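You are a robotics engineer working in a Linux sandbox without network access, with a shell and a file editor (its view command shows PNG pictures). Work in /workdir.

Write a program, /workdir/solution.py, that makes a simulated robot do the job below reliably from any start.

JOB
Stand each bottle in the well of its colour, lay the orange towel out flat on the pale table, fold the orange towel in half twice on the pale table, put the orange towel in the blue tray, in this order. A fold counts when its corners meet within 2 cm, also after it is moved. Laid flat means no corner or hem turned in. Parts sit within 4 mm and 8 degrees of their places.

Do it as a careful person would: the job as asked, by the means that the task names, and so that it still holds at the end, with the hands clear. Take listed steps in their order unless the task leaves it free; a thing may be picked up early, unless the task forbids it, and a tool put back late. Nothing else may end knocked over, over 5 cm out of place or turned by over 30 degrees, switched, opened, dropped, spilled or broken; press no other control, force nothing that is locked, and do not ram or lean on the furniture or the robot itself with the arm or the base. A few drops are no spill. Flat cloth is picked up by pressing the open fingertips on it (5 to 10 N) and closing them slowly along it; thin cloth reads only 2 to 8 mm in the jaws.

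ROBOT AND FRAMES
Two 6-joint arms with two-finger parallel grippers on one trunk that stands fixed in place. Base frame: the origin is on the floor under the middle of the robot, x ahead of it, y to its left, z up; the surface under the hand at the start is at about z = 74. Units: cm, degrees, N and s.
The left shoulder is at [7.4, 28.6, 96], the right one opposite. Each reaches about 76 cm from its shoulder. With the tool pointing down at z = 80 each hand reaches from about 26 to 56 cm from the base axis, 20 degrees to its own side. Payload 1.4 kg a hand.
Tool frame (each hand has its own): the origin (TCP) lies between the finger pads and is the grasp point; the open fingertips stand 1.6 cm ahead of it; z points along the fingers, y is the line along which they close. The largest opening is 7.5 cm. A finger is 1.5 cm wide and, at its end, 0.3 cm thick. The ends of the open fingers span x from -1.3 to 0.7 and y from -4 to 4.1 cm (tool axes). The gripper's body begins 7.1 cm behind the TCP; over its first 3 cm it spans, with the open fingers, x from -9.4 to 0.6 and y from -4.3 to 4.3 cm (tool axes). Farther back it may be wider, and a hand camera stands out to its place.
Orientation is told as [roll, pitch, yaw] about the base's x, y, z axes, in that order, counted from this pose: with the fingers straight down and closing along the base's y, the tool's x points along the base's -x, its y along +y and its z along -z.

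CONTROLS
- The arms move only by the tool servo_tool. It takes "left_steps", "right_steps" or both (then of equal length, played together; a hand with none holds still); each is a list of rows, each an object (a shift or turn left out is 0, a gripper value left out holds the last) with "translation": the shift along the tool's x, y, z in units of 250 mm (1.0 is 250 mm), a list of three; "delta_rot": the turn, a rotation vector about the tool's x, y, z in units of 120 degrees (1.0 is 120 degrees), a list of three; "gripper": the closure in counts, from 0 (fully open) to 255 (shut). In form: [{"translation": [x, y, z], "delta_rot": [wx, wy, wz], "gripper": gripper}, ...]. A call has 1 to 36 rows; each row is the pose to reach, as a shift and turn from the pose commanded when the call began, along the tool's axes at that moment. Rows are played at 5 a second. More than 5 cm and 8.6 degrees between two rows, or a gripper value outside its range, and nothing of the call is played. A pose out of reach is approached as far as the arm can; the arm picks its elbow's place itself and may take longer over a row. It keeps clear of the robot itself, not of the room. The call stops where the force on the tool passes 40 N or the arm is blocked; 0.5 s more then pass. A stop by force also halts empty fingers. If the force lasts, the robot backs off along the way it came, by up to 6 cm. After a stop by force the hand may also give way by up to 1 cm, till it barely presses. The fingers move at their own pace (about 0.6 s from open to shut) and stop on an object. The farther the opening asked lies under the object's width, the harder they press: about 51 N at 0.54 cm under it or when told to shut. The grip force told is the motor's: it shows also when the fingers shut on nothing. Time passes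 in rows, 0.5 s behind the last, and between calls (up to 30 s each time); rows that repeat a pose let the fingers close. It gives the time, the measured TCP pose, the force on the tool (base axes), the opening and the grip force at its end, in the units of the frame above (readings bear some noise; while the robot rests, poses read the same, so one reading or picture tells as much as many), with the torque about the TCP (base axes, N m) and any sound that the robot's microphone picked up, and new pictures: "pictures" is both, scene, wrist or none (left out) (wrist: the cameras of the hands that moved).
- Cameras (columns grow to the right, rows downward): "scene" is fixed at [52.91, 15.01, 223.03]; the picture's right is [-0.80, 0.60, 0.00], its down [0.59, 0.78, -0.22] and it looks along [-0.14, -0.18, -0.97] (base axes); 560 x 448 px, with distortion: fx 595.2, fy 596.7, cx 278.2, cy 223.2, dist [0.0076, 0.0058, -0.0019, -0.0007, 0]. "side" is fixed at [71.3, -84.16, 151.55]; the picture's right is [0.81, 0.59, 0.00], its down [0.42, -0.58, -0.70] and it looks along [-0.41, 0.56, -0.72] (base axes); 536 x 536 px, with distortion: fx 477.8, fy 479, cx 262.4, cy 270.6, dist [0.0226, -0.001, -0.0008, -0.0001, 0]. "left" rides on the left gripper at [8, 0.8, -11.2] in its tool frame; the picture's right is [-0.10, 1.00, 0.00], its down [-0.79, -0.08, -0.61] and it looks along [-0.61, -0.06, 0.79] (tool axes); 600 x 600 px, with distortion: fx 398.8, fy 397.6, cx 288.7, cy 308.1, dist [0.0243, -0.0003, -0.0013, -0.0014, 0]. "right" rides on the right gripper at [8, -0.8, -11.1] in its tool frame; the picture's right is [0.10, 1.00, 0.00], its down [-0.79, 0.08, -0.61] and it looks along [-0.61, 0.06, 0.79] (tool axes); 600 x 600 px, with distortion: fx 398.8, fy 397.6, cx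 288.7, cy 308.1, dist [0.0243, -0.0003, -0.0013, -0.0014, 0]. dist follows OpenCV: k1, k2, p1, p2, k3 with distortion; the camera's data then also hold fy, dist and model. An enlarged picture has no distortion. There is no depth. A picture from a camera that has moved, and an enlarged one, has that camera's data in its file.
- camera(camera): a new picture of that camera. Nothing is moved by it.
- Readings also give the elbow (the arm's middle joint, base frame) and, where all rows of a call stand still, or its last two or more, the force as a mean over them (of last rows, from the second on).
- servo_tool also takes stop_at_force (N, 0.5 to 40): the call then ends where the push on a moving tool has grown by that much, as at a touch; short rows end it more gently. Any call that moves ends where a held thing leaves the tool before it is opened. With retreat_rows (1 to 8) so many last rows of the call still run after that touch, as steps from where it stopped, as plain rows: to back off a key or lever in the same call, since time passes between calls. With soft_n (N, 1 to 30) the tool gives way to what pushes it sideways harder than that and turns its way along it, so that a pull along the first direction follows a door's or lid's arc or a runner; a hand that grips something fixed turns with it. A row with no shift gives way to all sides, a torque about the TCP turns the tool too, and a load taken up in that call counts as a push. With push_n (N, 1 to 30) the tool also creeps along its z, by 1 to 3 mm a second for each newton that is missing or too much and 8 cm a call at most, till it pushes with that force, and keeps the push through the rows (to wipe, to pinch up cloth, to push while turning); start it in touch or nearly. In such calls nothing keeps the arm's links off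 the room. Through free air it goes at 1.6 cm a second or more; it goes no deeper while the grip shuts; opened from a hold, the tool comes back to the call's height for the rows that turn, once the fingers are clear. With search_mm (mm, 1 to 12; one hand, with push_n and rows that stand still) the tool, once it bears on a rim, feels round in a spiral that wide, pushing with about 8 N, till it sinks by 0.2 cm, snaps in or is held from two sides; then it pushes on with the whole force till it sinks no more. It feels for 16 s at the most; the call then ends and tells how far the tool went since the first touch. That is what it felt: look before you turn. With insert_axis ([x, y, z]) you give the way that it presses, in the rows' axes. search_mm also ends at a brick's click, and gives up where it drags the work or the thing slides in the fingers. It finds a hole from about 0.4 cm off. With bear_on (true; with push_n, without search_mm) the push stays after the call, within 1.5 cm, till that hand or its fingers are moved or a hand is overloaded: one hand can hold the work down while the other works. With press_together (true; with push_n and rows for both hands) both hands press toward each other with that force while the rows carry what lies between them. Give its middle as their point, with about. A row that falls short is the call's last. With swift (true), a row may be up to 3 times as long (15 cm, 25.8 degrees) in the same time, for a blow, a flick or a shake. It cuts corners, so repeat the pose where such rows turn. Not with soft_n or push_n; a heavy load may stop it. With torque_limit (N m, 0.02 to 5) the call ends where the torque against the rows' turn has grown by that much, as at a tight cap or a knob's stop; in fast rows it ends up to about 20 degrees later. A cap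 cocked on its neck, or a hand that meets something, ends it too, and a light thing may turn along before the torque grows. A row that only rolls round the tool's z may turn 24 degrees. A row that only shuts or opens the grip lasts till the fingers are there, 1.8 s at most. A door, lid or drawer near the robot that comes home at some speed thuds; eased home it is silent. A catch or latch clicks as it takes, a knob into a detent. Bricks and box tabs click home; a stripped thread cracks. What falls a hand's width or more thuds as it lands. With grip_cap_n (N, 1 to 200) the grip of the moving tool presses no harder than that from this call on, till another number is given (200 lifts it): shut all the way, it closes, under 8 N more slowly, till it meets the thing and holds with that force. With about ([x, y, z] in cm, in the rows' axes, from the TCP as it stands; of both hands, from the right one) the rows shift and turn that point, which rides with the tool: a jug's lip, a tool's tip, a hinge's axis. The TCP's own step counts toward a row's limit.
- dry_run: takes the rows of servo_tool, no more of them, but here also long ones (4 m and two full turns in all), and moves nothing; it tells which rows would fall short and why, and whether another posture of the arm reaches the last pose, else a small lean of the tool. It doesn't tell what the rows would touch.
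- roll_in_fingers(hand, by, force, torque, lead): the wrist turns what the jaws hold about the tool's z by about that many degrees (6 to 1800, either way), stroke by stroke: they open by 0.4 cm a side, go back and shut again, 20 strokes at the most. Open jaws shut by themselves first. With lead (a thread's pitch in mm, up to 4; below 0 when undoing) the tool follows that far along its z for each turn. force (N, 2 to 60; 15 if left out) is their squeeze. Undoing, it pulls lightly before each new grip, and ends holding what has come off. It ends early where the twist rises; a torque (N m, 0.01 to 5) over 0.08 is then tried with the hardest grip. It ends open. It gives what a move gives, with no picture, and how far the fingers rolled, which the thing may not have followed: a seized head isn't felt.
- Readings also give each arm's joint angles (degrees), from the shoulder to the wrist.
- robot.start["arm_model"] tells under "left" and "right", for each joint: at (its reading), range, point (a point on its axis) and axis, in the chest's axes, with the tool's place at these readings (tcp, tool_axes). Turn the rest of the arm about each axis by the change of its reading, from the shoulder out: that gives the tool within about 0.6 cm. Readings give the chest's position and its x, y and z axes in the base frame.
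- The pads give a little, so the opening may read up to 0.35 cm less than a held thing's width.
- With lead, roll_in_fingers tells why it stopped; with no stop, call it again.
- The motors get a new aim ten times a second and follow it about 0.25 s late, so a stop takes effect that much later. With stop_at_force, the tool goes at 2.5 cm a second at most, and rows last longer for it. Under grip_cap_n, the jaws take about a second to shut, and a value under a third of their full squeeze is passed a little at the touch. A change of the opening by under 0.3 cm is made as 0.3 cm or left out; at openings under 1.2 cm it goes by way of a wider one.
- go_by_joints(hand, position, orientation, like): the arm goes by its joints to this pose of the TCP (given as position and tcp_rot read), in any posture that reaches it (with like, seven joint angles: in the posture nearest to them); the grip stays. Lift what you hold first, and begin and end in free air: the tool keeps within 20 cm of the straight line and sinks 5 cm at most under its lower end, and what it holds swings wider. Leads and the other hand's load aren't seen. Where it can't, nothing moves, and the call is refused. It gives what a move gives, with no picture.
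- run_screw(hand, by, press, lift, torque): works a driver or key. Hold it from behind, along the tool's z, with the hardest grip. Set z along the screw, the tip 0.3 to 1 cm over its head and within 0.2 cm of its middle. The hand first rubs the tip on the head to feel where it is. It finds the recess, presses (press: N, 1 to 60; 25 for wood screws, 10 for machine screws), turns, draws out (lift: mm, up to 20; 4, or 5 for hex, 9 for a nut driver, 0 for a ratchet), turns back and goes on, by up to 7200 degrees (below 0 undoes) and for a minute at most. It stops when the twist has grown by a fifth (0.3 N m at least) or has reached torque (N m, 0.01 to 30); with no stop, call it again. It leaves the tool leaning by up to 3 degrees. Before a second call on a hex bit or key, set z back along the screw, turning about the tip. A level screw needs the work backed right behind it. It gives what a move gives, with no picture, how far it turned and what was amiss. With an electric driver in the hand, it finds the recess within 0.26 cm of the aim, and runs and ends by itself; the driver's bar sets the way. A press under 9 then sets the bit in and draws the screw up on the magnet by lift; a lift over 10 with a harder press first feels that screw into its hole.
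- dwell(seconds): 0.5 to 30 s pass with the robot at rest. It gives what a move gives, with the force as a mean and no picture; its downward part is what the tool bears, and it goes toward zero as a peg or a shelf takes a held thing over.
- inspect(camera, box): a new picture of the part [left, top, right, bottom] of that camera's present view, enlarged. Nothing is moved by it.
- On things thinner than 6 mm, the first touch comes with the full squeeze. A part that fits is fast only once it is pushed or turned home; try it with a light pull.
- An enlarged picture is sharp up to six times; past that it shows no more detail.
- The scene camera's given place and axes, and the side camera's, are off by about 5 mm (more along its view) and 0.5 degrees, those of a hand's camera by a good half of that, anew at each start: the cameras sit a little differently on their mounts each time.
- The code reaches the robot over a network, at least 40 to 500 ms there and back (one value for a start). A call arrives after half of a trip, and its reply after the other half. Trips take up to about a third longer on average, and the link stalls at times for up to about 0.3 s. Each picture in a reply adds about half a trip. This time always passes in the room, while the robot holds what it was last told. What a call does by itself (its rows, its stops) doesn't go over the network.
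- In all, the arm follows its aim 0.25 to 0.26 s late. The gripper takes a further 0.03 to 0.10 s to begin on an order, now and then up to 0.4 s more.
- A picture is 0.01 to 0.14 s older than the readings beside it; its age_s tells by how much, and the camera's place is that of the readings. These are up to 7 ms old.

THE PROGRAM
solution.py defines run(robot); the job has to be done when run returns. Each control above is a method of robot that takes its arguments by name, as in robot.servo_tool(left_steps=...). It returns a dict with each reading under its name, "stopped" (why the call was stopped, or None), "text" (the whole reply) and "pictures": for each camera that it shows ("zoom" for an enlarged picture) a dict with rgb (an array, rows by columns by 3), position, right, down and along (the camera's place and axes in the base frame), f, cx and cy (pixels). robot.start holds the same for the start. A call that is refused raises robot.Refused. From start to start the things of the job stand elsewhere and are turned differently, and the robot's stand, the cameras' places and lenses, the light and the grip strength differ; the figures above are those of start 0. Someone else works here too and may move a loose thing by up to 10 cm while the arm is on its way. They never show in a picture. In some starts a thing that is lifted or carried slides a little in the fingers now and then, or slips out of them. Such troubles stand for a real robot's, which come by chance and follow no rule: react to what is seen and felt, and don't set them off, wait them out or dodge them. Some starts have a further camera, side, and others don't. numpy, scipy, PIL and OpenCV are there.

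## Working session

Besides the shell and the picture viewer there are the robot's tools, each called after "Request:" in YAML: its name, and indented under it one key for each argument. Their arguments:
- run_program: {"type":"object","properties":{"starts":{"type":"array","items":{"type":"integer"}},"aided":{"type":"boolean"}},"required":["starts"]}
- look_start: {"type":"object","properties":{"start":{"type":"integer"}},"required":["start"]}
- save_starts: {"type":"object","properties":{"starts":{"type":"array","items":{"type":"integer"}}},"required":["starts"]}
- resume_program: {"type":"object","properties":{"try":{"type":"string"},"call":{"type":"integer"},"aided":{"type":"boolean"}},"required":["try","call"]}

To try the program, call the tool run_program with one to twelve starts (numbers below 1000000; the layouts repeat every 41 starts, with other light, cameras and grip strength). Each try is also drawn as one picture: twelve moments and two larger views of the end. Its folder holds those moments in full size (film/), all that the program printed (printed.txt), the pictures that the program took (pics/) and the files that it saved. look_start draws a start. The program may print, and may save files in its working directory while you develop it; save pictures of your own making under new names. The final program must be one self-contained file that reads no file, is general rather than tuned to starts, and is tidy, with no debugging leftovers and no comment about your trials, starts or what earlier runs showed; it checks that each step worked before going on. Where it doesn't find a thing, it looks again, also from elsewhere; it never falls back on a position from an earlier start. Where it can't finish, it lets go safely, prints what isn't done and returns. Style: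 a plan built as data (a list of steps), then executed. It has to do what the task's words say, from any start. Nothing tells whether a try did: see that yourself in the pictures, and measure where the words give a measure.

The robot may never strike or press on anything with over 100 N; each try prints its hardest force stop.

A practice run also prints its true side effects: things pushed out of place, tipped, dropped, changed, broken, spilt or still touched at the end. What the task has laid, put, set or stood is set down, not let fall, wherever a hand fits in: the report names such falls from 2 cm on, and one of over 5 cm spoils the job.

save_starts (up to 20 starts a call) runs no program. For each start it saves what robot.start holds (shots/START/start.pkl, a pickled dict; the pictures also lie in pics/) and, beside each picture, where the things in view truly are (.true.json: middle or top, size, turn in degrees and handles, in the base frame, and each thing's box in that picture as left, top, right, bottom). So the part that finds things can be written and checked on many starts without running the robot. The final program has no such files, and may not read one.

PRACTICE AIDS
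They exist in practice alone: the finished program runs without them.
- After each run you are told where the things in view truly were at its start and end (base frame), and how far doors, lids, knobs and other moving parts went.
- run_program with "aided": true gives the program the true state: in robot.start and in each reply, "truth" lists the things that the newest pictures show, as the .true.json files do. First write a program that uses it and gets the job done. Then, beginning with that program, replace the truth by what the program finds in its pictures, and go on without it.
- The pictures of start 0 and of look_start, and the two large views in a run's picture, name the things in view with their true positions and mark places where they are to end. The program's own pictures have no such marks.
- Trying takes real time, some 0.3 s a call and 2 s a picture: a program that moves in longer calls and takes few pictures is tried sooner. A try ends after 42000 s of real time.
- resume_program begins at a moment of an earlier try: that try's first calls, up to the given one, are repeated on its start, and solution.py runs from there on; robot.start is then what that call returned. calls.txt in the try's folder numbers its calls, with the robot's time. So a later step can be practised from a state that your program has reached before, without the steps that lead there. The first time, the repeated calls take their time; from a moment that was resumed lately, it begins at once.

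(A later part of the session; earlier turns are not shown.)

View /workdir/viz/a.jpg

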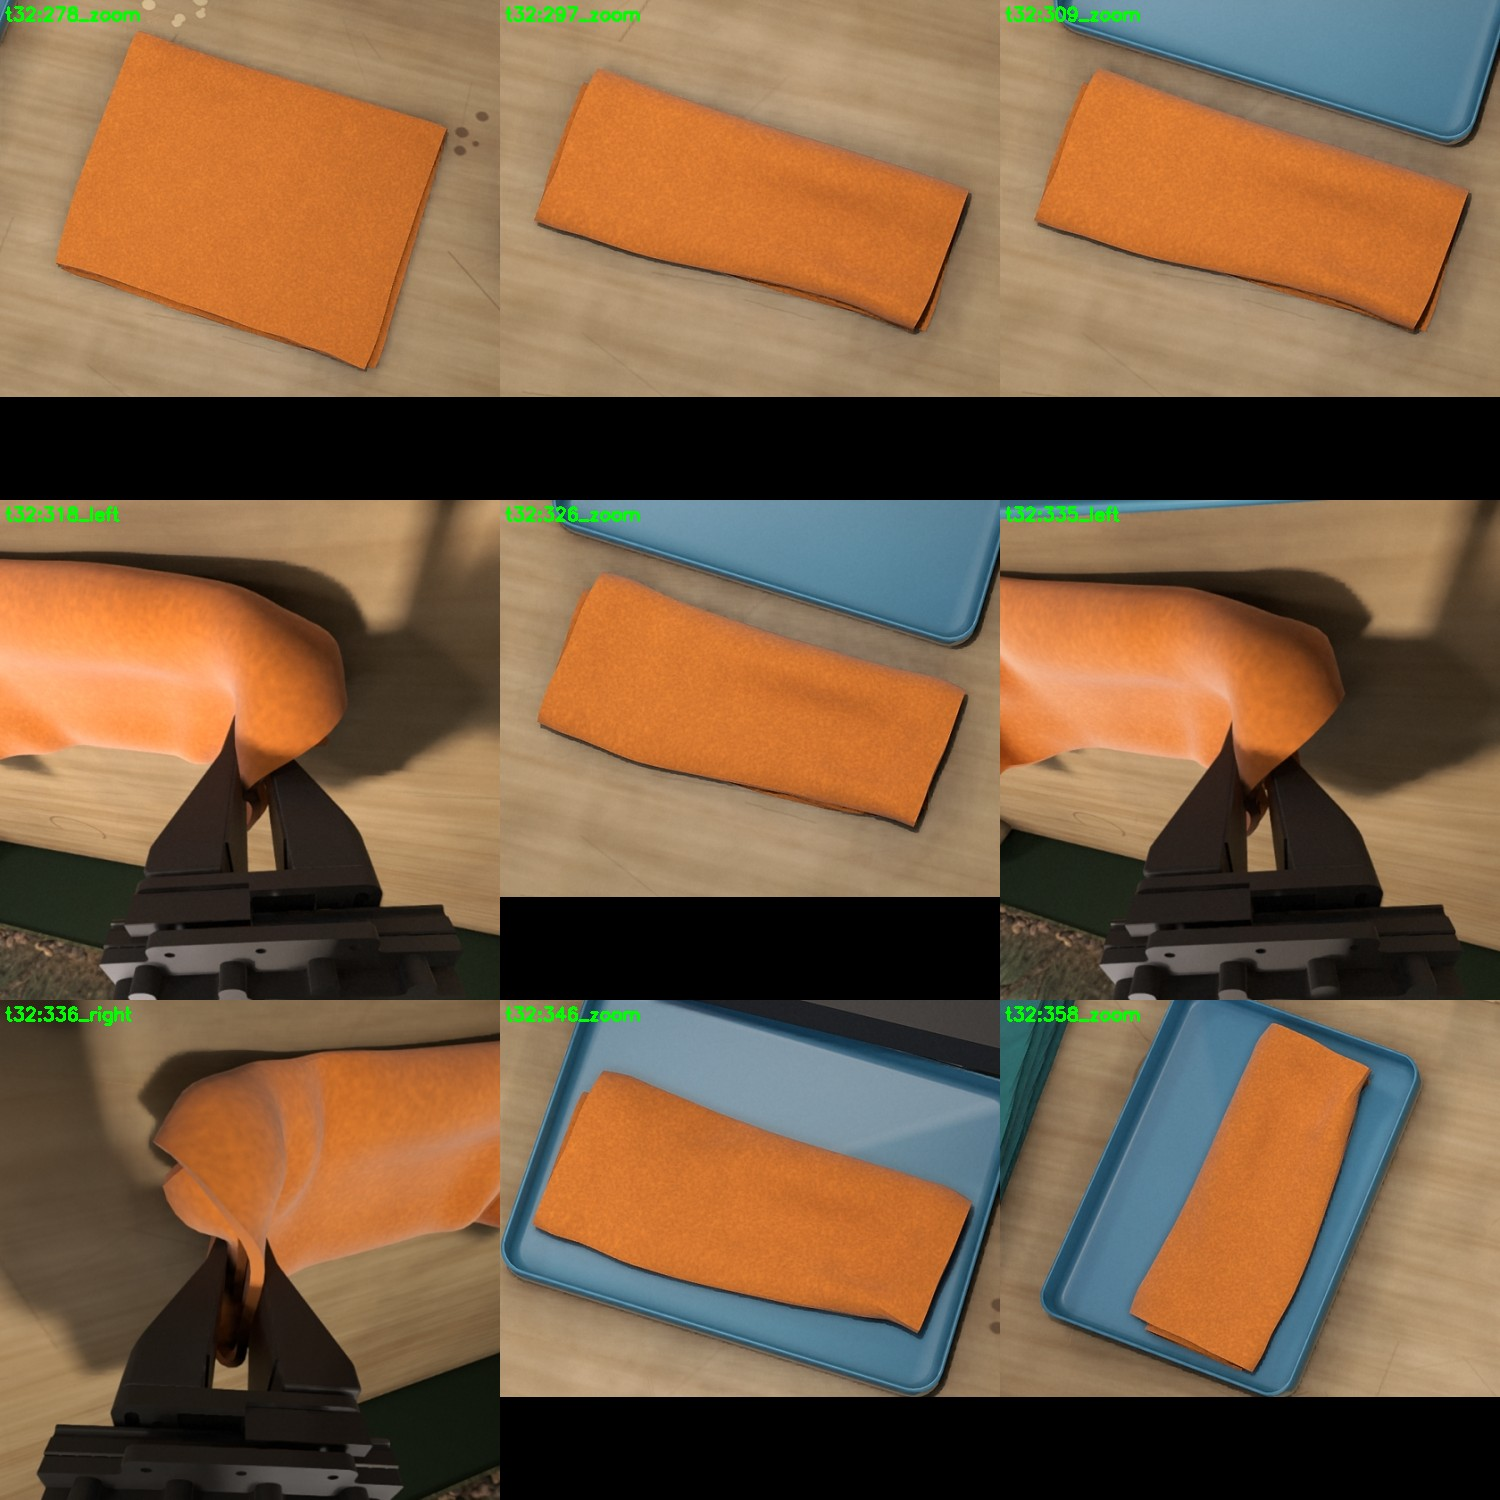

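```bash
cd /workdir; for d in runs/08[3-9]_* runs/09[01]_*; do [ -f $d/log.txt ] && { v=$(grep "left lying" $d/log.txt | awk '{printf "%s:%s ",$5,$6}'); [ -n "$v" ] && echo "$(basename $d) $v"; }; done; cat dev/u1.py; for r in 089 090 091; do python3 dev/u1.py $r; done
```

```text
085_start41 1:0.0 -1:0.0 
085_start55 1:0.0 -1:0.0 
085_start58 1:0.0 -1:0.0 
085_start61 1:0.0 -1:0.02 
085_start64 1:0.16 -1:0.0 
085_start65 1:0.0 -1:0.0 
085_start66 1:0.0 -1:0.0 
085_start67 1:0.0 -1:0.0 
085_start68 1:0.0 -1:0.0 
085_start69 1:0.0 -1:0.01 
085_start70 1:0.0 -1:0.0 
089_start83 1:0.0 -1:0.0 
089_start84 1:0.05 -1:0.0 
089_start86 1:0.0 -1:0.0 
089_start87 1:0.03 -1:0.0 
089_start88 1:0.0 -1:0.0 
089_start89 1:0.0 -1:0.0 
089_start91 1:0.01 -1:0.0 
089_start92 1:0.0 -1:0.0 
089_start93 1:0.0 -1:0.1 
089_start94 1:0.02 -1:0.0 
090_start101 1:0.0 -1:0.0 
090_start102 1:0.0 -1:0.0 
090_start103 1:0.0 -1:0.0 
090_start104 1:0.0 -1:0.0 
090_start82 1:0.0 -1:0.0 
090_start90 1:0.0 -1:0.0 
090_start95 1:0.0 -1:0.0 
090_start96 1:0.0 -1:0.0 
090_start97 1:0.0 -1:0.0 
090_start98 1:0.0 -1:0.0 
090_start99 1:0.0 -1:0.0 
091_start106 1:0.0 -1:0.0 
091_start107 1:0.0 -1:0.0 
091_start108 1:0.0 -1:0.0 
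091_start109 1:0.0 -1:0.0 
091_start110 1:0.0 -1:0.0 
091_start111 1:0.0 -1:0.0 
091_start123 1:0.0 -1:0.0 
091_start124 1:0.0 -1:0.0 
091_start125 1:0.0 -1:0.0 
091_start126 1:0.0 -1:0.0 
091_start127 1:0.0 -1:0.0 
#!/usr/bin/env python3
# u1.py RUNNO...: one line per put attempt
import sys,os,glob,re,pickle,numpy as np
np.set_printoptions(precision=1,suppress=True,linewidth=220,floatmode='fixed',sign=' ')
def truths(d):
    out=[]
    with open(d+'/views.pkl','rb') as f:
        while True:
            try: v=pickle.load(f)
            except EOFError: break
            t=v['truth'].get('orange towel')
            if t and v['name']=='scene': out.append((v['n'],t))
    return out
def state(t,order=None):
    c,q=np.array(t['own_corners']),np.array(t['corners']);D=np.linalg.norm((c[:,None]-c)[...,:2],axis=-1)
    if np.sort(D[0])[1]>7 or np.sort(D[0])[2]<18: return 'mess',order
    ends=[np.argsort(D[0])[:2],np.argsort(D[0])[2:]];mid=q.mean(0)[:2];y=(c[ends[0]].mean(0)-c[ends[1]].mean(0))[:2];y/=np.linalg.norm(y);x=np.array([y[1],-y[0]])
    if (c.mean(0)[:2]-mid)@x<0: ends=ends[::-1];x,y=-x,-y
    if order is None: order=[e[np.argsort(c[e,2])] for e in ends]
    Q=np.c_[(q[:,:2]-mid)@x,(q[:,:2]-mid)@y];out=''
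    k=[np.argmax(Q@[a,b]) for a,b in((1,1),(-1,1),(1,-1),(-1,-1))]
    y=(q[k[1]]-q[k[3]])[:2];y/=np.linalg.norm(y);x=np.array([y[1],-y[0]])
    for name,e,s,kk,ks in zip('LR',order,(1,-1),(k[0],k[2]),(k[1],k[3])):
        P=np.vstack([c[e],q[kk]]);R=np.c_[(P-P[0])[:,:2]@x,s*(P-P[0])[:,:2]@y];g=np.linalg.norm(R[:,None]-R,axis=-1).max()
        out+='%s%s%s %.1f '%(name,R[1],R[2],g)
    return out,order
for d in sorted(sum((glob.glob(f'/workdir/runs/{r}*') for r in sys.argv[1:]),[])):
    L=open(d+'/log.txt').read().split('\n');T=truths(d)
    num=lambda l:int(l[1:l.index(' ')])
    var=[re.search(r"'aside': ([\d.]+)",l).group(1) for l in L if 'VARIANT' in l and 'aside' in l]
    steps=[i for i,l in enumerate(L) if 'STEP' in l]+[len(L)-1]
    for a,b in zip(steps,steps[1:]):
        if 'put the towel in' not in L[a]: continue
        seg=L[a:b];n0=num(L[a]);n1=max(num(l) for l in seg if l.startswith('['))
        lean=[re.findall(r'array\(\[ *([-\d.]+)',l) for l in seg if 'take corners' in l]
        dr=[l for l in seg if 'dragged' in l]
        if not dr: continue
        jaws=dr[0][dr[0].rindex('['):];drag=re.findall(r'array\(\[ *([-\d.]+)',dr[0])
        t0=[t for n,t in T if n<=n0][-1];t1=[t for n,t in T if n<=n1][-1]
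        s0,o=state(t0);s1,_=state(t1,o)
        print(os.path.basename(d)[0:3]+'/'+d.split('start')[1],var,n0,np.array(t0['centre'])[:2],'lean',*lean[0],'drag',*drag,'jaw',jaws,'MISS' if any('TROUBLE' in l for l in seg) else '')
        print('       ',s0,'->',s1)
089/83 [] 290 [ 47.6 -12.3] lean 0.21 0. drag 0.6 -0.72 jaw [1.3, 0.96] 
        L[-0.7  0.1][ 0.0  0.0] 0.7 R[-0.5  0.2][ 0.0  0.0] 0.5  -> L[-0.8  0.1][ 0.0  0.0] 0.8 R[-0.5  0.3][ 0.0  0.0] 0.6 
089/84 [] 285 [ 49.6 -13.5] lean 0.29 0. drag 1.04 -0.7 jaw [1.62, 1.33] 
        L[-0.8  0.3][ 0.0  0.0] 0.9 R[-1.3 -0.1][ 0.0  0.0] 1.3  -> L[ 0.7  1.1][ 1.4  1.0] 1.8 R[-1.3 -0.3][ 0.0  0.0] 1.3 
089/86 [] 290 [ 48.2 -11.7] lean 0.19 0. drag 0.57 -0.68 jaw [1.48, 1.29] 
        L[-0.6 -0.2][ 0.0  0.0] 0.6 R[-0.7  0.3][ 0.0  0.0] 0.8  -> L[-0.3  1.5][-0.3  1.5] 1.5 R[-0.7 -0.2][ 0.0  0.0] 0.7 
089/87 [] 389 [ 48.8 -16.8] lean 0.28 0.12 drag 0.89 0.09 jaw [1.25, 1.43] 
        L[ 0.5 -0.6][ 0.0  0.0] 0.8 R[-0.1  0.4][-0.1  0.4] 0.4  -> L[ 0.8 -0.5][ 0.8 -0.5] 0.9 R[-0.0  0.2][-0.0  0.2] 0.2 
089/88 [] 291 [50.9 -7.9] lean 0.2 0. drag 0.88 -0.26 jaw [0.88, 1.47] 
        L[-0.2  0.1][ 0.0  0.0] 0.2 R[ 0.2 -0.4][ 0.0  0.0] 0.4  -> L[ 0.5  1.2][ 0.5  1.2] 1.3 R[ 0.3 -0.6][ 0.0  0.0] 0.7 
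089/89 [] 310 [ 48.4 -10.6] lean 0.2 0.12 drag 0.38 -0.23 jaw [0.97, 0.94] 
        L[-0.1  1.0][-0.1  1.0] 1.0 R[ 0.4 -1.4][ 0.0  0.0] 1.5  -> L[ 0.6  1.0][ 0.6  1.0] 1.2 R[ 1.2 -0.8][ 0.7 -0.0] 1.4 
089/91 [] 243 [ 49.6 -16.1] lean 0.29 0.12 drag 1.19 0.22 jaw [0.98, 1.23] 
        L[-0.8  0.5][ 0.0  0.0] 0.9 R[-0.0 -0.9][ 0.0  0.0] 0.9  -> L[-0.4  0.7][-0.4  0.7] 0.8 R[ 0.8 -0.9][ 0.0  0.0] 1.2 
089/92 [] 274 [48.5 -9.5] lean 0.11 0.03 drag 0.06 -0.32 jaw [1.36, 1.47] 
        L[-0.5  0.3][ 1.0  0.5] 1.5 R[-0.5 -0.1][ 0.0  0.0] 0.5  -> L[ 0.3  1.4][ 1.0  1.7] 2.0 R[-0.5 -0.5][ 0.0  0.0] 0.7 
089/93 [] 220 [ 48.7 -13.7] lean 0.12 0.08 drag 0.26 0.96 jaw [0.97, 1.01] 
        L[-0.0  0.5][-0.0  0.5] 0.5 R[ 0.1 -1.2][ 0.0  0.0] 1.2  -> L[ 0.6  1.5][ 1.2  0.8] 1.6 R[ 0.8 -1.3][ 0.0  0.0] 1.5 
089/94 [] 558 [ 49.3 -13.2] lean 0.19 0.01 drag 0.56 -0.23 jaw [1.29, 1.38] 
        L[ 0.0 -0.1][ 0.0  0.0] 0.1 R[ 1.1 -0.4][ 1.1 -0.4] 1.2  -> L[ 1.4  0.5][ 1.4  0.5] 1.5 R[ 1.0 -0.7][ 1.0 -0.7] 1.2 
090/101 [] 217 [47.4 -3.4] lean 0.03 0.09 drag -0.73 -0.15 jaw [0.99, 1.08] 
        L[-0.5  0.9][-0.5  0.9] 1.0 R[ 0.0 -1.4][ 0.0  0.0] 1.4  -> L[ 0.1  2.4][ 1.1  1.4] 2.4 R[ 0.7 -1.5][ 0.7 -0.2] 1.6 
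090/102 [] 295 [ 48.6 -15.4] lean 0.21 0.1 drag 0.69 0.11 jaw [1.25, 1.48] 
        L[-0.1  0.2][-0.1  0.2] 0.2 R[-0.6  1.1][-0.6  1.1] 1.3  -> L[ 1.0  1.2][ 1.0  1.2] 1.6 R[-1.0  0.4][ 0.0  0.0] 1.1 
090/103 [] 387 [49.9 -1.8] lean 0.11 -0.01 drag -0.06 -0.93 jaw [1.31, 0.86] 
        L[-0.1  0.2][ 1.0 -0.3] 1.2 R[ 0.2 -0.9][ 0.9 -0.6] 1.1  -> L[-0.1  0.6][ 1.0  0.1] 1.3 R[ 0.5 -0.1][ 1.1  0.3] 1.1 
090/104 [] 750 [51.0 -5.2] lean 0.18 0.02 drag 0.59 -0.41 jaw [1.51, 1.19] 
        L[ 0.6 -0.6][ 0.8 -0.8] 1.1 R[-0.4  0.5][-0.4  0.5] 0.6  -> L[ 0.8 -0.5][ 0.8 -0.5] 0.9 R[ 0.6  1.3][ 0.6  1.3] 1.4 
090/82 [] 466 [47.3 -9.7] lean 0.11 -0. drag 0.02 -0.35 jaw [0.94, 1.48] 
        L[ 0.1 -0.6][ 0.0  0.0] 0.6 R[-0.5  0.1][ 0.0  0.0] 0.5  -> L[ 0.4  0.1][ 0.4  0.1] 0.4 R[-0.4 -0.4][ 0.0  0.0] 0.6 
090/90 [] 480 [ 49.5 -14.8] lean 0.31 0.09 drag 1.35 0.15 jaw [0.81, 1.58] 
        L[-0.4 -0.3][ 0.0  0.0] 0.5 R[-0.5 -0.0][ 0.0  0.0] 0.5  -> L[-0.2  0.3][-0.2  0.3] 0.4 R[-0.8 -0.4][ 0.0  0.0] 0.9 
090/95 [] 503 [ 48.2 -12.0] lean 0.11 -0.02 drag 0.04 -0.88 jaw [1.08, 1.33] 
        L[ 0.1 -0.4][ 0.0  0.0] 0.4 R[ 0.0 -0.6][ 0.0  0.0] 0.6  -> L[ 0.6 -0.8][ 0.3 -0.0] 1.0 R[-0.1 -0.1][ 0.0  0.0] 0.1 
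090/96 [] 641 [ 48.7 -10.6] lean 0.19 0.01 drag 0.42 -0.12 jaw [1.44, 1.56] 
        L[-0.3 -0.3][ 0.0  0.0] 0.4 R[-0.2 -0.5][ 0.0  0.0] 0.5  -> L[ 0.3  1.9][ 0.3  1.9] 1.9 R[-0.2 -0.1][ 0.0  0.0] 0.2 
090/97 [] 411 [ 48.5 -11.7] lean 0.2 0. drag 0.87 -0.32 jaw [1.34, 1.4] 
        L[ 0.3 -0.8][ 0.0  0.0] 0.9 R[-0.1  0.0][ 0.0  0.0] 0.1  -> L[ 0.1 -0.4][ 0.0  0.0] 0.4 R[-0.0 -0.4][ 0.0  0.0] 0.4 
090/98 [] 389 [49.6 -7.7] lean 0.09 -0. drag 0.76 -0.27 jaw [1.26, 1.55] 
        L[ 0.1 -0.2][ 0.0  0.0] 0.2 R[-0.4  0.2][ 0.0  0.0] 0.4  -> L[ 0.2 -0.6][ 0.0  0.0] 0.6 R[ 0.9  1.2][ 0.9  1.2] 1.5 
090/99 [] 993 [48.6 -8.2] lean 0.11 0.08 drag 0.08 -0.3 jaw [1.44, 0.91] 
        L[ 0.0  0.1][ 0.9 -0.6] 1.1 R[-0.1 -1.0][ 0.0  0.0] 1.0  -> L[ 0.0  0.7][ 0.8 -0.1] 1.1 R[ 0.1 -0.4][-0.4  0.7] 1.2 
091/106 [] 362 [ 52.1 -17.6] lean 0.43 0.19 drag 1.56 1.26 jaw [1.22, 1.43] 
        L[ 0.3  0.2][ 0.3  0.2] 0.4 R[ 0.3 -0.6][ 0.0  0.0] 0.7  -> L[ 1.3 -0.5][ 1.3 -0.5] 1.4 R[ 0.2 -0.5][ 0.0  0.0] 0.5 
091/107 [] 382 [47.8 -8.3] lean 0.08 0.03 drag 0.8 -0.35 jaw [1.29, 1.35] 
        L[ 0.3 -0.7][ 0.0  0.0] 0.7 R[-0.1  0.3][-0.1  0.3] 0.3  -> L[ 0.1 -0.6][ 0.0  0.0] 0.6 R[-0.3  0.5][-0.3  0.5] 0.6 
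091/108 [] 428 [ 47.6 -13.0] lean 0.21 0.09 drag 1.07 -0. jaw [1.55, 1.46] 
        L[ 0.0 -0.8][ 0.0  0.0] 0.8 R[-0.0 -0.2][ 0.0  0.0] 0.2  -> L[ 0.1 -0.3][ 0.0  0.0] 0.3 R[-0.0 -0.3][ 0.0  0.0] 0.3 
091/109 [] 375 [47.7 -5.4] lean 0.09 0.02 drag 0.2 0.28 jaw [1.57, 1.25] 
        L[-0.4 -0.4][ 1.4 -0.8] 1.8 R[-0.4  0.4][ 0.0  0.0] 0.6  -> L[-0.5 -0.0][ 0.8 -0.5] 1.4 R[-0.3  0.2][ 0.6 -0.5] 1.1 
091/110 [] 302 [ 48.1 -10.1] lean 0.1 0.01 drag 0.05 -0.55 jaw [0.99, 1.03] 
        L[ 0.4 -0.8][ 0.0  0.0] 0.9 R[-0.4  0.3][ 0.0  0.0] 0.5  -> L[ 1.8 -0.7][ 1.8 -0.7] 1.9 R[ 0.3  0.6][ 0.3  0.6] 0.7 
091/111 [] 292 [ 49.1 -11.3] lean 0.19 0. drag 0.63 -0.44 jaw [1.39, 1.42] 
        L[ 0.2 -0.2][ 0.0  0.0] 0.3 R[-0.0 -0.1][ 0.0  0.0] 0.1  -> L[ 0.2 -0.2][ 0.2 -0.2] 0.3 R[-0.2 -0.3][ 0.0  0.0] 0.4 
091/123 [] 374 [ 48.0 -11.0] lean 0.21 -0.01 drag 0.41 -0.43 jaw [0.89, 1.41] 
        L[ 0.5 -1.5][ 0.0  0.0] 1.6 R[-1.1  0.9][ 0.0  0.0] 1.4  -> L[ 1.2 -0.6][ 1.2 -0.6] 1.3 R[-0.5  1.1][-0.5  1.1] 1.2 
091/124 [] 299 [ 48.4 -12.8] lean 0.2 0. drag 0.48 0.22 jaw [1.29, 1.23] 
        L[-0.5 -0.2][ 0.0  0.0] 0.5 R[-0.3  0.4][-0.3  0.4] 0.5  -> L[-0.3  0.0][ 0.5 -0.4] 0.9 R[-0.4  0.1][ 0.0  0.0] 0.4 
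091/125 [] 498 [ 48.4 -15.3] lean 0.29 0.01 drag 1.12 -0.77 jaw [0.88, 1.37] 
        L[-0.1 -0.6][ 0.0  0.0] 0.6 R[-0.7 -0.1][ 0.0  0.0] 0.7  -> L[ 0.6 -0.1][ 0.6 -0.1] 0.6 R[-0.4 -0.2][ 0.0  0.0] 0.4 
091/126 [] 254 [ 47.5 -17.3] lean 0.2 0.11 drag 0.29 -0.04 jaw [1.3, 1.25] 
        L[-0.6 -0.1][ 0.0  0.0] 0.6 R[-0.3 -0.6][-0.2  0.2] 0.8  -> L[-0.0  0.1][-0.0  0.1] 0.1 R[-0.2 -0.1][-0.1  0.7] 0.8 
091/127 [] 384 [ 49.4 -11.6] lean 0.19 0. drag 0.53 -0.21 jaw [1.57, 1.53] 
        L[-0.1 -0.3][ 0.0  0.0] 0.3 R[-0.6 -0.2][ 0.0  0.0] 0.6  -> L[-0.2 -0.1][ 0.0  0.0] 0.2 R[-0.6 -0.2][ 0.0  0.0] 0.6 
```

```bash
cd /workdir; for d in runs/0[678]*_*; do [ -f $d/log.txt ] && { v=$(grep "left lying" $d/log.txt | awk '$6>0.08{printf "%s %s:%s ",$1,$5,$6}'); [ -n "$v" ] && echo "$(basename $d) $v"; }; done; grep -l "def left_lying" src_bak*/p8_towel.py | head -3; ls dev; cat runs/092_start32/pics/318_left.json; cat runs/092_start32/pics/335_left.json
```

```text
085_start64 [302 1:0.16 
089_start93 [230 -1:0.1 
src_bak085/p8_towel.py
src_bak086/p8_towel.py
src_bak090/p8_towel.py
a.py
b1.py
b7.py
b8.py
bd1.py
bd2.py
bd3.py
bd4.py
build.py
c1.py
c2.py
c3.py
c4.py
cal.pkl
col.py
common.py
d0.py
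d1.py
d2.py
d3.py
d4.py
d5.py
d6.py
d7.py
dry.py
dry2.py
dry3.py
dry4.py
dry5.py
ds
ds.py
e1.py
ed.py
f1.py
f10.py
f11.py
f12.py
f2.py
f3.py
f4.py
f5.py
f7.py
f8.py
f9.py
fake.py
g.py
g1.py
g2.py
g3.py
g4.py
h1.py
h10.py
h11.py
h12.py
h2.py
h3.py
h4.py
h5.py
h6.py
h7.py
h8.py
h9.py
hf1.py
hf2.py
k.sh
kin.py
l.sh
l5.py
l6.py
l7.pkl
l7.py
l8.py
last.sh
lay.py
lg.sh
lint.py
low.pkl
m.py
m1.py
mkres.py
mkvar.py
mv.py
p1.py
p2.py
q1.py
r1.py
s.py
s1.py
s2.py
s9.py
sn.sh
sol.py
sol_old.py
solution_063.py
t1.py
t2.py
t3.py
u1.py
u2.py
u3.py
u4.py
u5.py
v.py
w.sh
w1.py
w2.py
w3.py
w4.py
w5.py
w6.py
x1.py
x2.py
x3.py
x4.py
x5.py
x6.py
x7.py
y1.py
z1.py
z2.py
z3.py
{"position": [36.93, -6.15, 86.46], "right": [0.2216, 0.9523, -0.2098], "down": [0.5329, 0.062, 0.844], "along": [0.8167, -0.2988, -0.4937], "f": 398.8, "cx": 288.7, "cy": 308.1, "fy": 397.6, "dist": [0.0243, -0.0003, -0.0013, -0.0014, 0], "model": "radial", "age_s": 0.034}{"position": [36.73, -5.64, 86.13], "right": [0.2556, 0.929, -0.2678], "down": [0.5407, 0.0923, 0.8361], "along": [0.8014, -0.3585, -0.4787], "f": 398.8, "cx": 288.7, "cy": 308.1, "fy": 397.6, "dist": [0.0243, -0.0003, -0.0013, -0.0014, 0], "model": "radial", "age_s": 0.021}
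```

Request:
save_starts:
  starts: [30,31,32,34,39]

```text
shots/30: start.pkl, pics/000_scene.true.json, pics/000_right.true.json, pics/000_left.true.json, pics/000_side.true.json
shots/31: start.pkl, pics/000_scene.true.json, pics/000_right.true.json, pics/000_left.true.json, pics/000_side.true.json
shots/32: start.pkl, pics/000_scene.true.json, pics/000_right.true.json, pics/000_left.true.json, pics/000_side.true.json
shots/34: start.pkl, pics/000_scene.true.json, pics/000_right.true.json, pics/000_left.true.json, pics/000_side.true.json
shots/39: start.pkl, pics/000_scene.true.json, pics/000_right.true.json, pics/000_left.true.json, pics/000_side.true.json
```

```bash
cd /workdir; ls runs/092_start32/pics/*.png | head -30 | xargs -n1 basename | tr '\n' ' '; sed -n 1,40p dev/u3.py | head -40; grep -n "left_lying" dev/*.py | grep -v sol | head
```

```text
000_left.png 000_right.png 000_scene.png 000_side.png 003_zoom.png 004_zoom.png 005_zoom.png 007_zoom.png 009_left.png 010_right.png 013_left.png 014_right.png 016_left.png 017_right.png 020_left.png 021_right.png 024_left.png 025_right.png 027_scene.png 028_zoom.png 029_zoom.png 032_left.png 038_left.png 040_left.png 049_left.png 052_left.png 058_left.png 060_left.png 069_left.png 072_left.png #!/usr/bin/env python3
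# u3.py RUNNO...: one line per second fold
import sys,os,glob,re,numpy as np
np.set_printoptions(precision=1,suppress=True,linewidth=220,floatmode='fixed',sign=' ')
nums=lambda s:np.array([float(x) for x in re.findall(r'-?\d+\.?\d*',s.replace('float64',''))])
rows=[]
for d in sorted(sum((glob.glob(f'/workdir/runs/{r}*') for r in sys.argv[1:]),[])):
    L=open(d+'/log.txt').read().split('\n')
    steps=[i for i,l in enumerate(L) if 'STEP' in l]+[len(L)-1]
    for a,b in zip(steps,steps[1:]):
        seg=L[a:b];get=lambda k:[nums(l[l.index(k)+len(k):]) for l in seg if k in l]
        if 'half again' not in L[a] or not get('MEASURED 2'): continue
        m=get('MEASURED 2')[0];tc=get('take corners')[0];dr=get('dragged')[0];ly=get('] layers')[0];fe=get('far edge')[0]
        prev=[nums(l[l.index('sides'):l.index('ragged')]) for l in L[:a] if 'TOWEL area' in l][-1]
        at=[nums(l[l.index(' at '):l.index('sides')]) for l in L[:a] if 'TOWEL area' in l][-1]
        after=[nums(l[l.index('sides'):l.index('ragged')]) for l in seg if 'TOWEL area' in l][-1]
        rows.append((m[6],'%s/%-2s'%(os.path.basename(d)[:3],d.split('start')[1]),'crease',m[4:8],'jaw %.2f %.2f'%tuple(ly[:2]),'pin',ly[[2,3,5,6]],'drag',dr[[0,1,3,4]],'z',tc[[2,3,6,7]],'far',fe[[3,4,6]],'at',at,'len',prev[[3,1]],after[[3,1]]))
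for r in sorted(rows,key=lambda r:r[0]): print(*r[1:])
```

```bash
cd /workdir; cat > dev/off.py <<'EOF'
# offline rig for runs of the final build: calibrate from the saved pictures
import sys,json,glob,pickle,os; sys.path.insert(0,'/workdir/dev')
import sol; from sol import *
from PIL import Image
def load(run,n):
    f=glob.glob(f'/workdir/runs/{run}/pics/{int(n):03d}_*.png')[0]
    d=json.load(open(f[:-3]+'json')); d['rgb']=np.array(Image.open(f).convert('RGB')); d['name']=f[:-4].split('_')[-1]
    return d
class Off:
    def __init__(s,run):
        s.run=run; R=type('R',(),{})(); R.start=pickle.load(open('/workdir/shots/%s/start.pkl'%run.split('start')[1],'rb'))
        s.rig=rig=Rig(R)
        s.names=sorted((int(os.path.basename(f).split('_')[0]),f[:-4].split('_')[-1]) for f in glob.glob(f'/workdir/runs/{run}/pics/*.png'))[4:]
        q=[n for n,_ in s.names[:4]]
        rig.look_around=lambda *a:s.view(q.pop(0))
        chart=chart_table(rig);sight={h:[] for h in HANDS};col={h:[] for h in HANDS};change=np.zeros(4)
        for n,h in s.names[4:]:
            if h not in HANDS: break
            v=s.view(n);v.pose=recharted(v.pose,-change);seen=locate_camera(chart,v)
            if seen is not None: sight[h].append((rig.arms[h].read,seen));col[h].append(wood_grain(v,45)[2])
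            if h=='right': change=fit_errors(rig,sight)
        rig.scene.pose=recharted(rig.scene.pose,change)
        for h in HANDS: rig.balance[h]=WOOD/np.median(col[h],axis=0)
    def view(s,n):
        d=load(s.run,n);v=View.of(d);rig=s.rig
        if d['name'] in HANDS:
            a=rig.arms[d['name']];R=v.pose.R@a.mount.R.T;a.read=Pose(v.pose.p-R@a.mount.p,R)
            v.pose,v.balance=a.camera_pose(a.read,a.errors),rig.balance[a.hand]
        else: v.pose,v.balance=rig.scene.pose,rig.balance['scene']
        return v
nothing=lambda p:np.zeros(p.shape[:-1],bool)
EOF
cat > /tmp/t32.py <<'EOF'
import sys; sys.path.insert(0,'/workdir/dev')
from off import *
sol.VERBOSE=True
ims=[]
for run,sets in (('092_start32',[(309,[318]),(326,[335,336])]),('092_start31',[(367,[376,377])])):
  o=Off(run)
  for z,hs in sets:
    room=Room();room.towel=find_towel(o.view(z),nothing,4*LAYER);sheet=fit_sheet(room.towel)
    ends=[edge_between(*sheet.corners[p]) for p in ([3,0],[1,2])]
    for n,end,side in zip(hs,ends,(1,-1)):
        v=o.view(n);left_lying(v,end,side);im=v.rgb.copy();im[coloured(v,'orange',1.1)]//=np.array([1,1,4],np.uint8)
        probes = placed(end, at_height(combinations(np.linspace(1.2, 2.4, 7), side * np.linspace(0.3, 3.3, 16)).T, 0.5))
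        for p in v.pixel(probes): cv2.circle(im,tuple(int(x) for x in p),1,(0,0,255),-1)
        cv2.polylines(im,[v.pixel(at_height(room.towel.points,TABLE_Z+0.5)).astype(np.int32)],True,(0,255,0),1)
        ims.append(im)
while len(ims)%3: ims.append(0*ims[0])
Image.fromarray(np.vstack([np.hstack(ims[i:i+3]) for i in range(0,len(ims),3)])).save('/workdir/viz/a.png')
EOF
python3 /tmp/t32.py
```

```text
calibration [1, 1] [0.5  0.6  1.21 0.05] cost 11.055144068376261
calibration [2, 2] [0.48 0.73 1.5  0.06] cost 12.435711432574923
calibration [3, 3] [0.55 0.58 1.22 0.17] cost 17.438346079408213
calibration [4, 4] [ 0.47  0.61  1.21 -0.07] cost 23.995386869686417
calibration [5, 5] [ 0.49  0.67  1.21 -0.09] cost 26.04687817319138
left lying 1 0.47910854
left lying 1 0.2934483
left lying -1 0.0
calibration [1, 1] [-0.46 -0.08 -0.5  -0.08] cost 2.7564844475929826
calibration [2, 2] [-0.6  -0.01 -0.16 -0.34] cost 4.952445179106832
calibration [3, 3] [-0.52 -0.31 -0.1  -0.28] cost 10.814856547760186
calibration [4, 4] [-0.55 -0.24 -0.13 -0.46] cost 17.24577534792218
calibration [5, 5] [-0.49 -0.26 -0.08 -0.57] cost 22.259977230940855
left lying 1 0.0
left lying -1 0.0
```

View /workdir/viz/a.png

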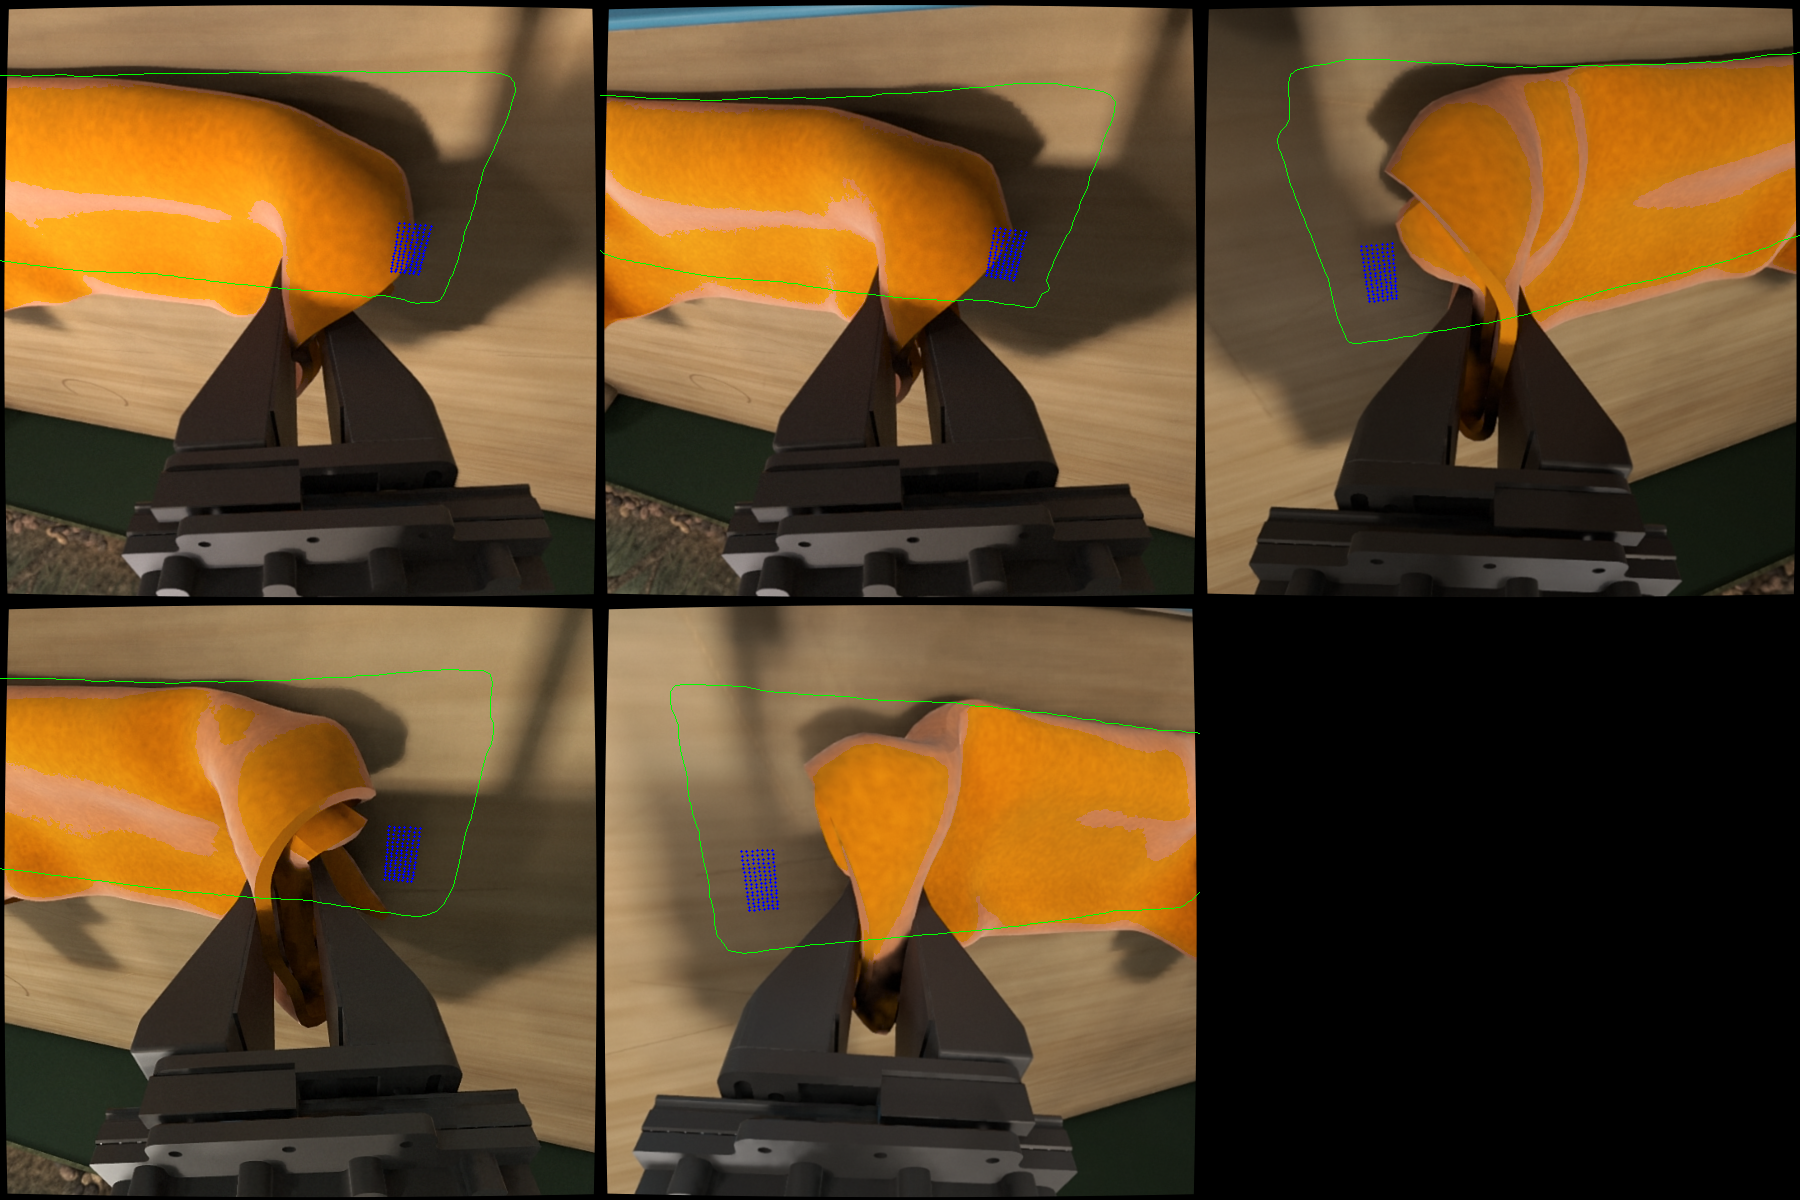

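```bash
cd /workdir; ls -t dev/*.py | head -30 | tr '\n' ' '; cat dev/u4.py dev/u5.py | head -70; cat src/dbg.py | grep -n "def dbg_hold" -A14; python3 dev/u1.py 080 081 082 083 084 085 | cut -c1-200 | grep -B1 -E " [2-9]\.[0-9] (R|$)|mess|MISS" | head -60
```

```text
dev/off.py dev/m1.py dev/sol.py dev/bd3.py dev/bd4.py dev/bd2.py dev/bd1.py dev/hf2.py dev/hf1.py dev/lint.py dev/s9.py dev/l8.py dev/l7.py dev/l6.py dev/l5.py dev/c4.py dev/sol_old.py dev/f1.py dev/c3.py dev/c2.py dev/c1.py dev/w3.py dev/x3.py dev/x2.py dev/x1.py dev/u5.py dev/u4.py dev/u3.py dev/u2.py dev/u1.py # regression of find_tray on saved scene views
import sys,re,glob,os;sys.path.insert(0,'/workdir/dev');os.chdir('/tmp')
from v import views
from sol import *
import sol
for d in sorted(sum((glob.glob(f'/workdir/runs/{r}*') for r in sys.argv[1:]),[])):
    run=os.path.basename(d);log=open(d+'/log.txt').read();old={int(n):float(m) for n,m in re.findall(r'\[(\d+) \d+s\] tray (\d[\d.]*) ',log)}
    out=[];off=None
    for v in views(run):
        if v.n in old and (off is None or old[v.n]>0.2 or v.name!='scene'):
            got=[];sol.dbg=lambda *a:got.append(a)
            hid=np.any([hidden_by(h,p,v.pose.p,v.table_points()) for h,p in v.tools.items()],0)
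            try: find_tray(v,hid)
            except Trouble: pass
            t=v.truth['blue tray'];e=(got[0][2]-t['centre'])[:2];a=(got[0][3]-t['yaw'])%180-90
            if off is None: off=(e,a);continue
            out.append('%.2f>%.2f[%.1f]'%(old[v.n],got[0][1],got[0][4]))
    print(run,*out[:7])
import sys,os;sys.path.insert(0,'/workdir/dev');os.chdir('/tmp')
from v import *
from sol import *
import re,sol
ims=[]
for run in('080_start13','080_start3'):
    log=open(f'/workdir/runs/{run}/log.txt').read();old={int(n):float(m) for n,m in re.findall(r'\[(\d+) \d+s\] tray (\d[\d.]*) ',log)}
    v=[v for v in views(run) if old.get(v.n,0)>0.9][0]
    m=coloured(v,'pale blue');im=v.rgb.copy();im[morph(m,cv2.MORPH_GRADIENT,1)&m]=(255,0,255);ims.append(im)
montage(ims,2,'/workdir/viz/a.jpg',list('ab'),560)
V=views('081_start18');v=[v for v in V if v.n==24][0];room=Room();room.wall=find_wall([u for u in V if u.name=='scene' and u.n>=21][0]);room.holder=find_holder(v);room.board=find_board(v,room.holder)
_r=sol.refit_bottle
def r(view,mask,guess,hidden=None):
    o=_r(view,mask,guess,hidden);print(mask.sum(),guess.R[:,2],round(o[0],2),o[1].p,o[1].R[:,2]);return o
sol.refit_bottle=r;find_bottle(room,'green',v)
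61:def dbg_hold(rig, side=False):
62-    if not PICS: return
63-    for h in holding(rig): rig.hand_view(h)
64-    if side: dbg_side(rig, 18)
65-    else: dbg('     ', *_true_towel())
66-CAP = 900
67-class Capped(BaseException): pass
68-def dbg_cap(more=0):
69-    if _S['t'] > CAP + more: raise Capped
70-_run, _calibrate = run, calibrate
71-def calibrate(rig, room): _calibrate(rig, room); save_cal(rig)
72-def run(robot):
73-    _take_truth(robot.start)
74-    try: _run(robot)
75-    except Capped: print('capped')
080/1 ['0'] 369 [ 50.0 -13.0] lean 0.22 0.1 drag 0.52 -0.02 jaw [-0.02, -0.03, -0.74])] MISS
--
080/10 ['1.8'] 296 [ 50.5 -10.3] lean 0.35 0.13 drag 1.36 0.41 jaw [ 0.41, -0.08, -0.83])] 
        L[ 0.7 -0.4][ 0.7 -0.4] 0.8 R[-0.3 -0.4][ 0.0  0.0] 0.4  -> L[ 1.3  2.1][ 1.3  2.1] 2.5 R[-0.5 -0.0][ 0.0  0.0] 0.5 
080/11 ['0'] 239 [ 49.8 -13.0] lean 0.21 0.1 drag 0.69 0.13 jaw [ 0.13, -0.2 , -0.93])] MISS
--
        L[ 0.1 -1.1][ 0.0  0.0] 1.1 R[-0.6  0.6][ 0.9 -0.3] 1.7  -> L[ 0.9  0.2][ 0.9  0.2] 0.9 R[-0.7  0.2][ 0.5 -0.3] 1.3 
080/4 ['3.2'] 296 [ 50.2 -13.0] lean 0.37 0.13 drag 1.27 -0.09 jaw [-0.09,  0.04, -1.07])] MISS
--
080/7 ['3.2'] 288 [49.1 -3.5] lean 0.29 0.13 drag 1.35 0.76 jaw [ 0.76,  0.44, -1.33])] 
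        L[ 0.1  0.1][ 0.1  0.1] 0.1 R[ 0.0  0.1][ 0.0  0.1] 0.1  -> L[ 0.2  2.6][ 0.2  2.6] 2.6 R[-0.4  0.1][ 0.0  0.0] 0.4 
081/0 [] 341 [ 49.9 -10.6] lean 0.3 0.03 drag 0.87 -0.09 jaw [0.85, 1.29] MISS
        L[ 0.3 -1.1][ 0.0  0.0] 1.1 R[-0.7  0.7][-0.7  0.7] 1.0  -> L[ 0.7 -1.2][ 0.0  0.0] 1.4 R[ 1.2  0.3][ 1.2  0.3] 1.2 
081/0 [] 359 [ 50.2 -10.9] lean 0.28 0.02 drag 1.05 -0.02 jaw [0.89, 1.52] MISS
        L[ 0.7 -1.2][ 0.0  0.0] 1.4 R[ 1.2  0.3][ 1.2  0.3] 1.2  -> L[ 0.8 -1.0][ 0.8 -1.0] 1.3 R[ 0.3  0.6][ 0.3  0.6] 0.7 
081/15 [] 359 [50.0 -5.1] lean 0.1 0.12 drag -0.34 0.09 jaw [1.29, 0.89] MISS
--
081/17 [] 466 [49.2 -6.4] lean 0.19 0.12 drag 0.52 0.03 jaw [1.46, 1.13] 
        L[ 0.7 -0.6][ 0.7 -0.6] 0.9 R[-0.4 -0.1][ 0.0  0.0] 0.4  -> L[ 3.8  1.0][ 3.8  1.0] 4.0 R[ 0.6  0.7][ 0.6  0.7] 0.9 
081/18 [] 539 [ 49.7 -17.8] lean 0.38 0.11 drag 2.05 -0.24 jaw [0.99, 0.9] MISS
--
081/18 [] 557 [ 49.8 -17.9] lean 0.28 0.06 drag 1.45 -0.42 jaw [0.99, 1.11] 
        L[ 1.3 -0.2][ 1.9  0.1] 1.9 R[ 1.0  1.3][ 1.8  0.6] 1.9  -> L[ 1.5 -0.2][ 2.4 -0.0] 2.4 R[ 1.5  1.6][ 2.4  1.1] 2.6 
081/19 [] 318 [49.0 -4.1] lean 0.19 0.11 drag 0.65 0.83 jaw [1.42, 1.33] 
        L[ 0.4 -0.8][ 0.0  0.0] 0.9 R[ 0.3 -0.7][ 0.0  0.0] 0.8  -> L[ 2.1  0.6][ 2.1  0.6] 2.2 R[ 0.2 -0.2][ 0.2 -0.2] 0.3 
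081/21 [] 440 [51.2 -7.7] lean 0.2 0.02 drag 0.43 -0.27 jaw [0.86, 1.38] MISS
        L[ 0.3 -1.0][ 0.0  0.0] 1.0 R[-0.6  0.8][-0.6  0.8] 1.0  -> L[ 1.0 -1.1][ 0.0  0.0] 1.5 R[ 0.0  0.7][ 0.0  0.7] 0.7 
081/21 [] 457 [51.3 -8.0] lean 0.16 0. drag 0.55 -0.44 jaw [0.88, 1.3] MISS
--
081/8 [] 308 [ 51.5 -19.3] lean 0.41 0.11 drag 1.36 -0.07 jaw [1.29, 1.09] 
        L[ 0.8 -0.7][ 0.8 -0.7] 1.1 R[-0.2  0.7][-0.2  0.7] 0.7  -> L[ 1.6 -1.2][ 2.1 -1.2] 2.4 R[ 1.0  1.4][ 1.0  1.4] 1.7 Traceback (most recent call last):
  File "/workdir/dev/u1.py", line 28, in <module>
    L=open(d+'/log.txt').read().split('\n');T=truths(d)
                                              ~~~~~~^^^
  File "/workdir/dev/u1.py", line 7, in truths
    with open(d+'/views.pkl','rb') as f:
         ~~~~^^^^^^^^^^^^^^^^^^^^^
FileNotFoundError: [Errno 2] No such file or directory: '/workdir/runs/084_start0/views.pkl'
```

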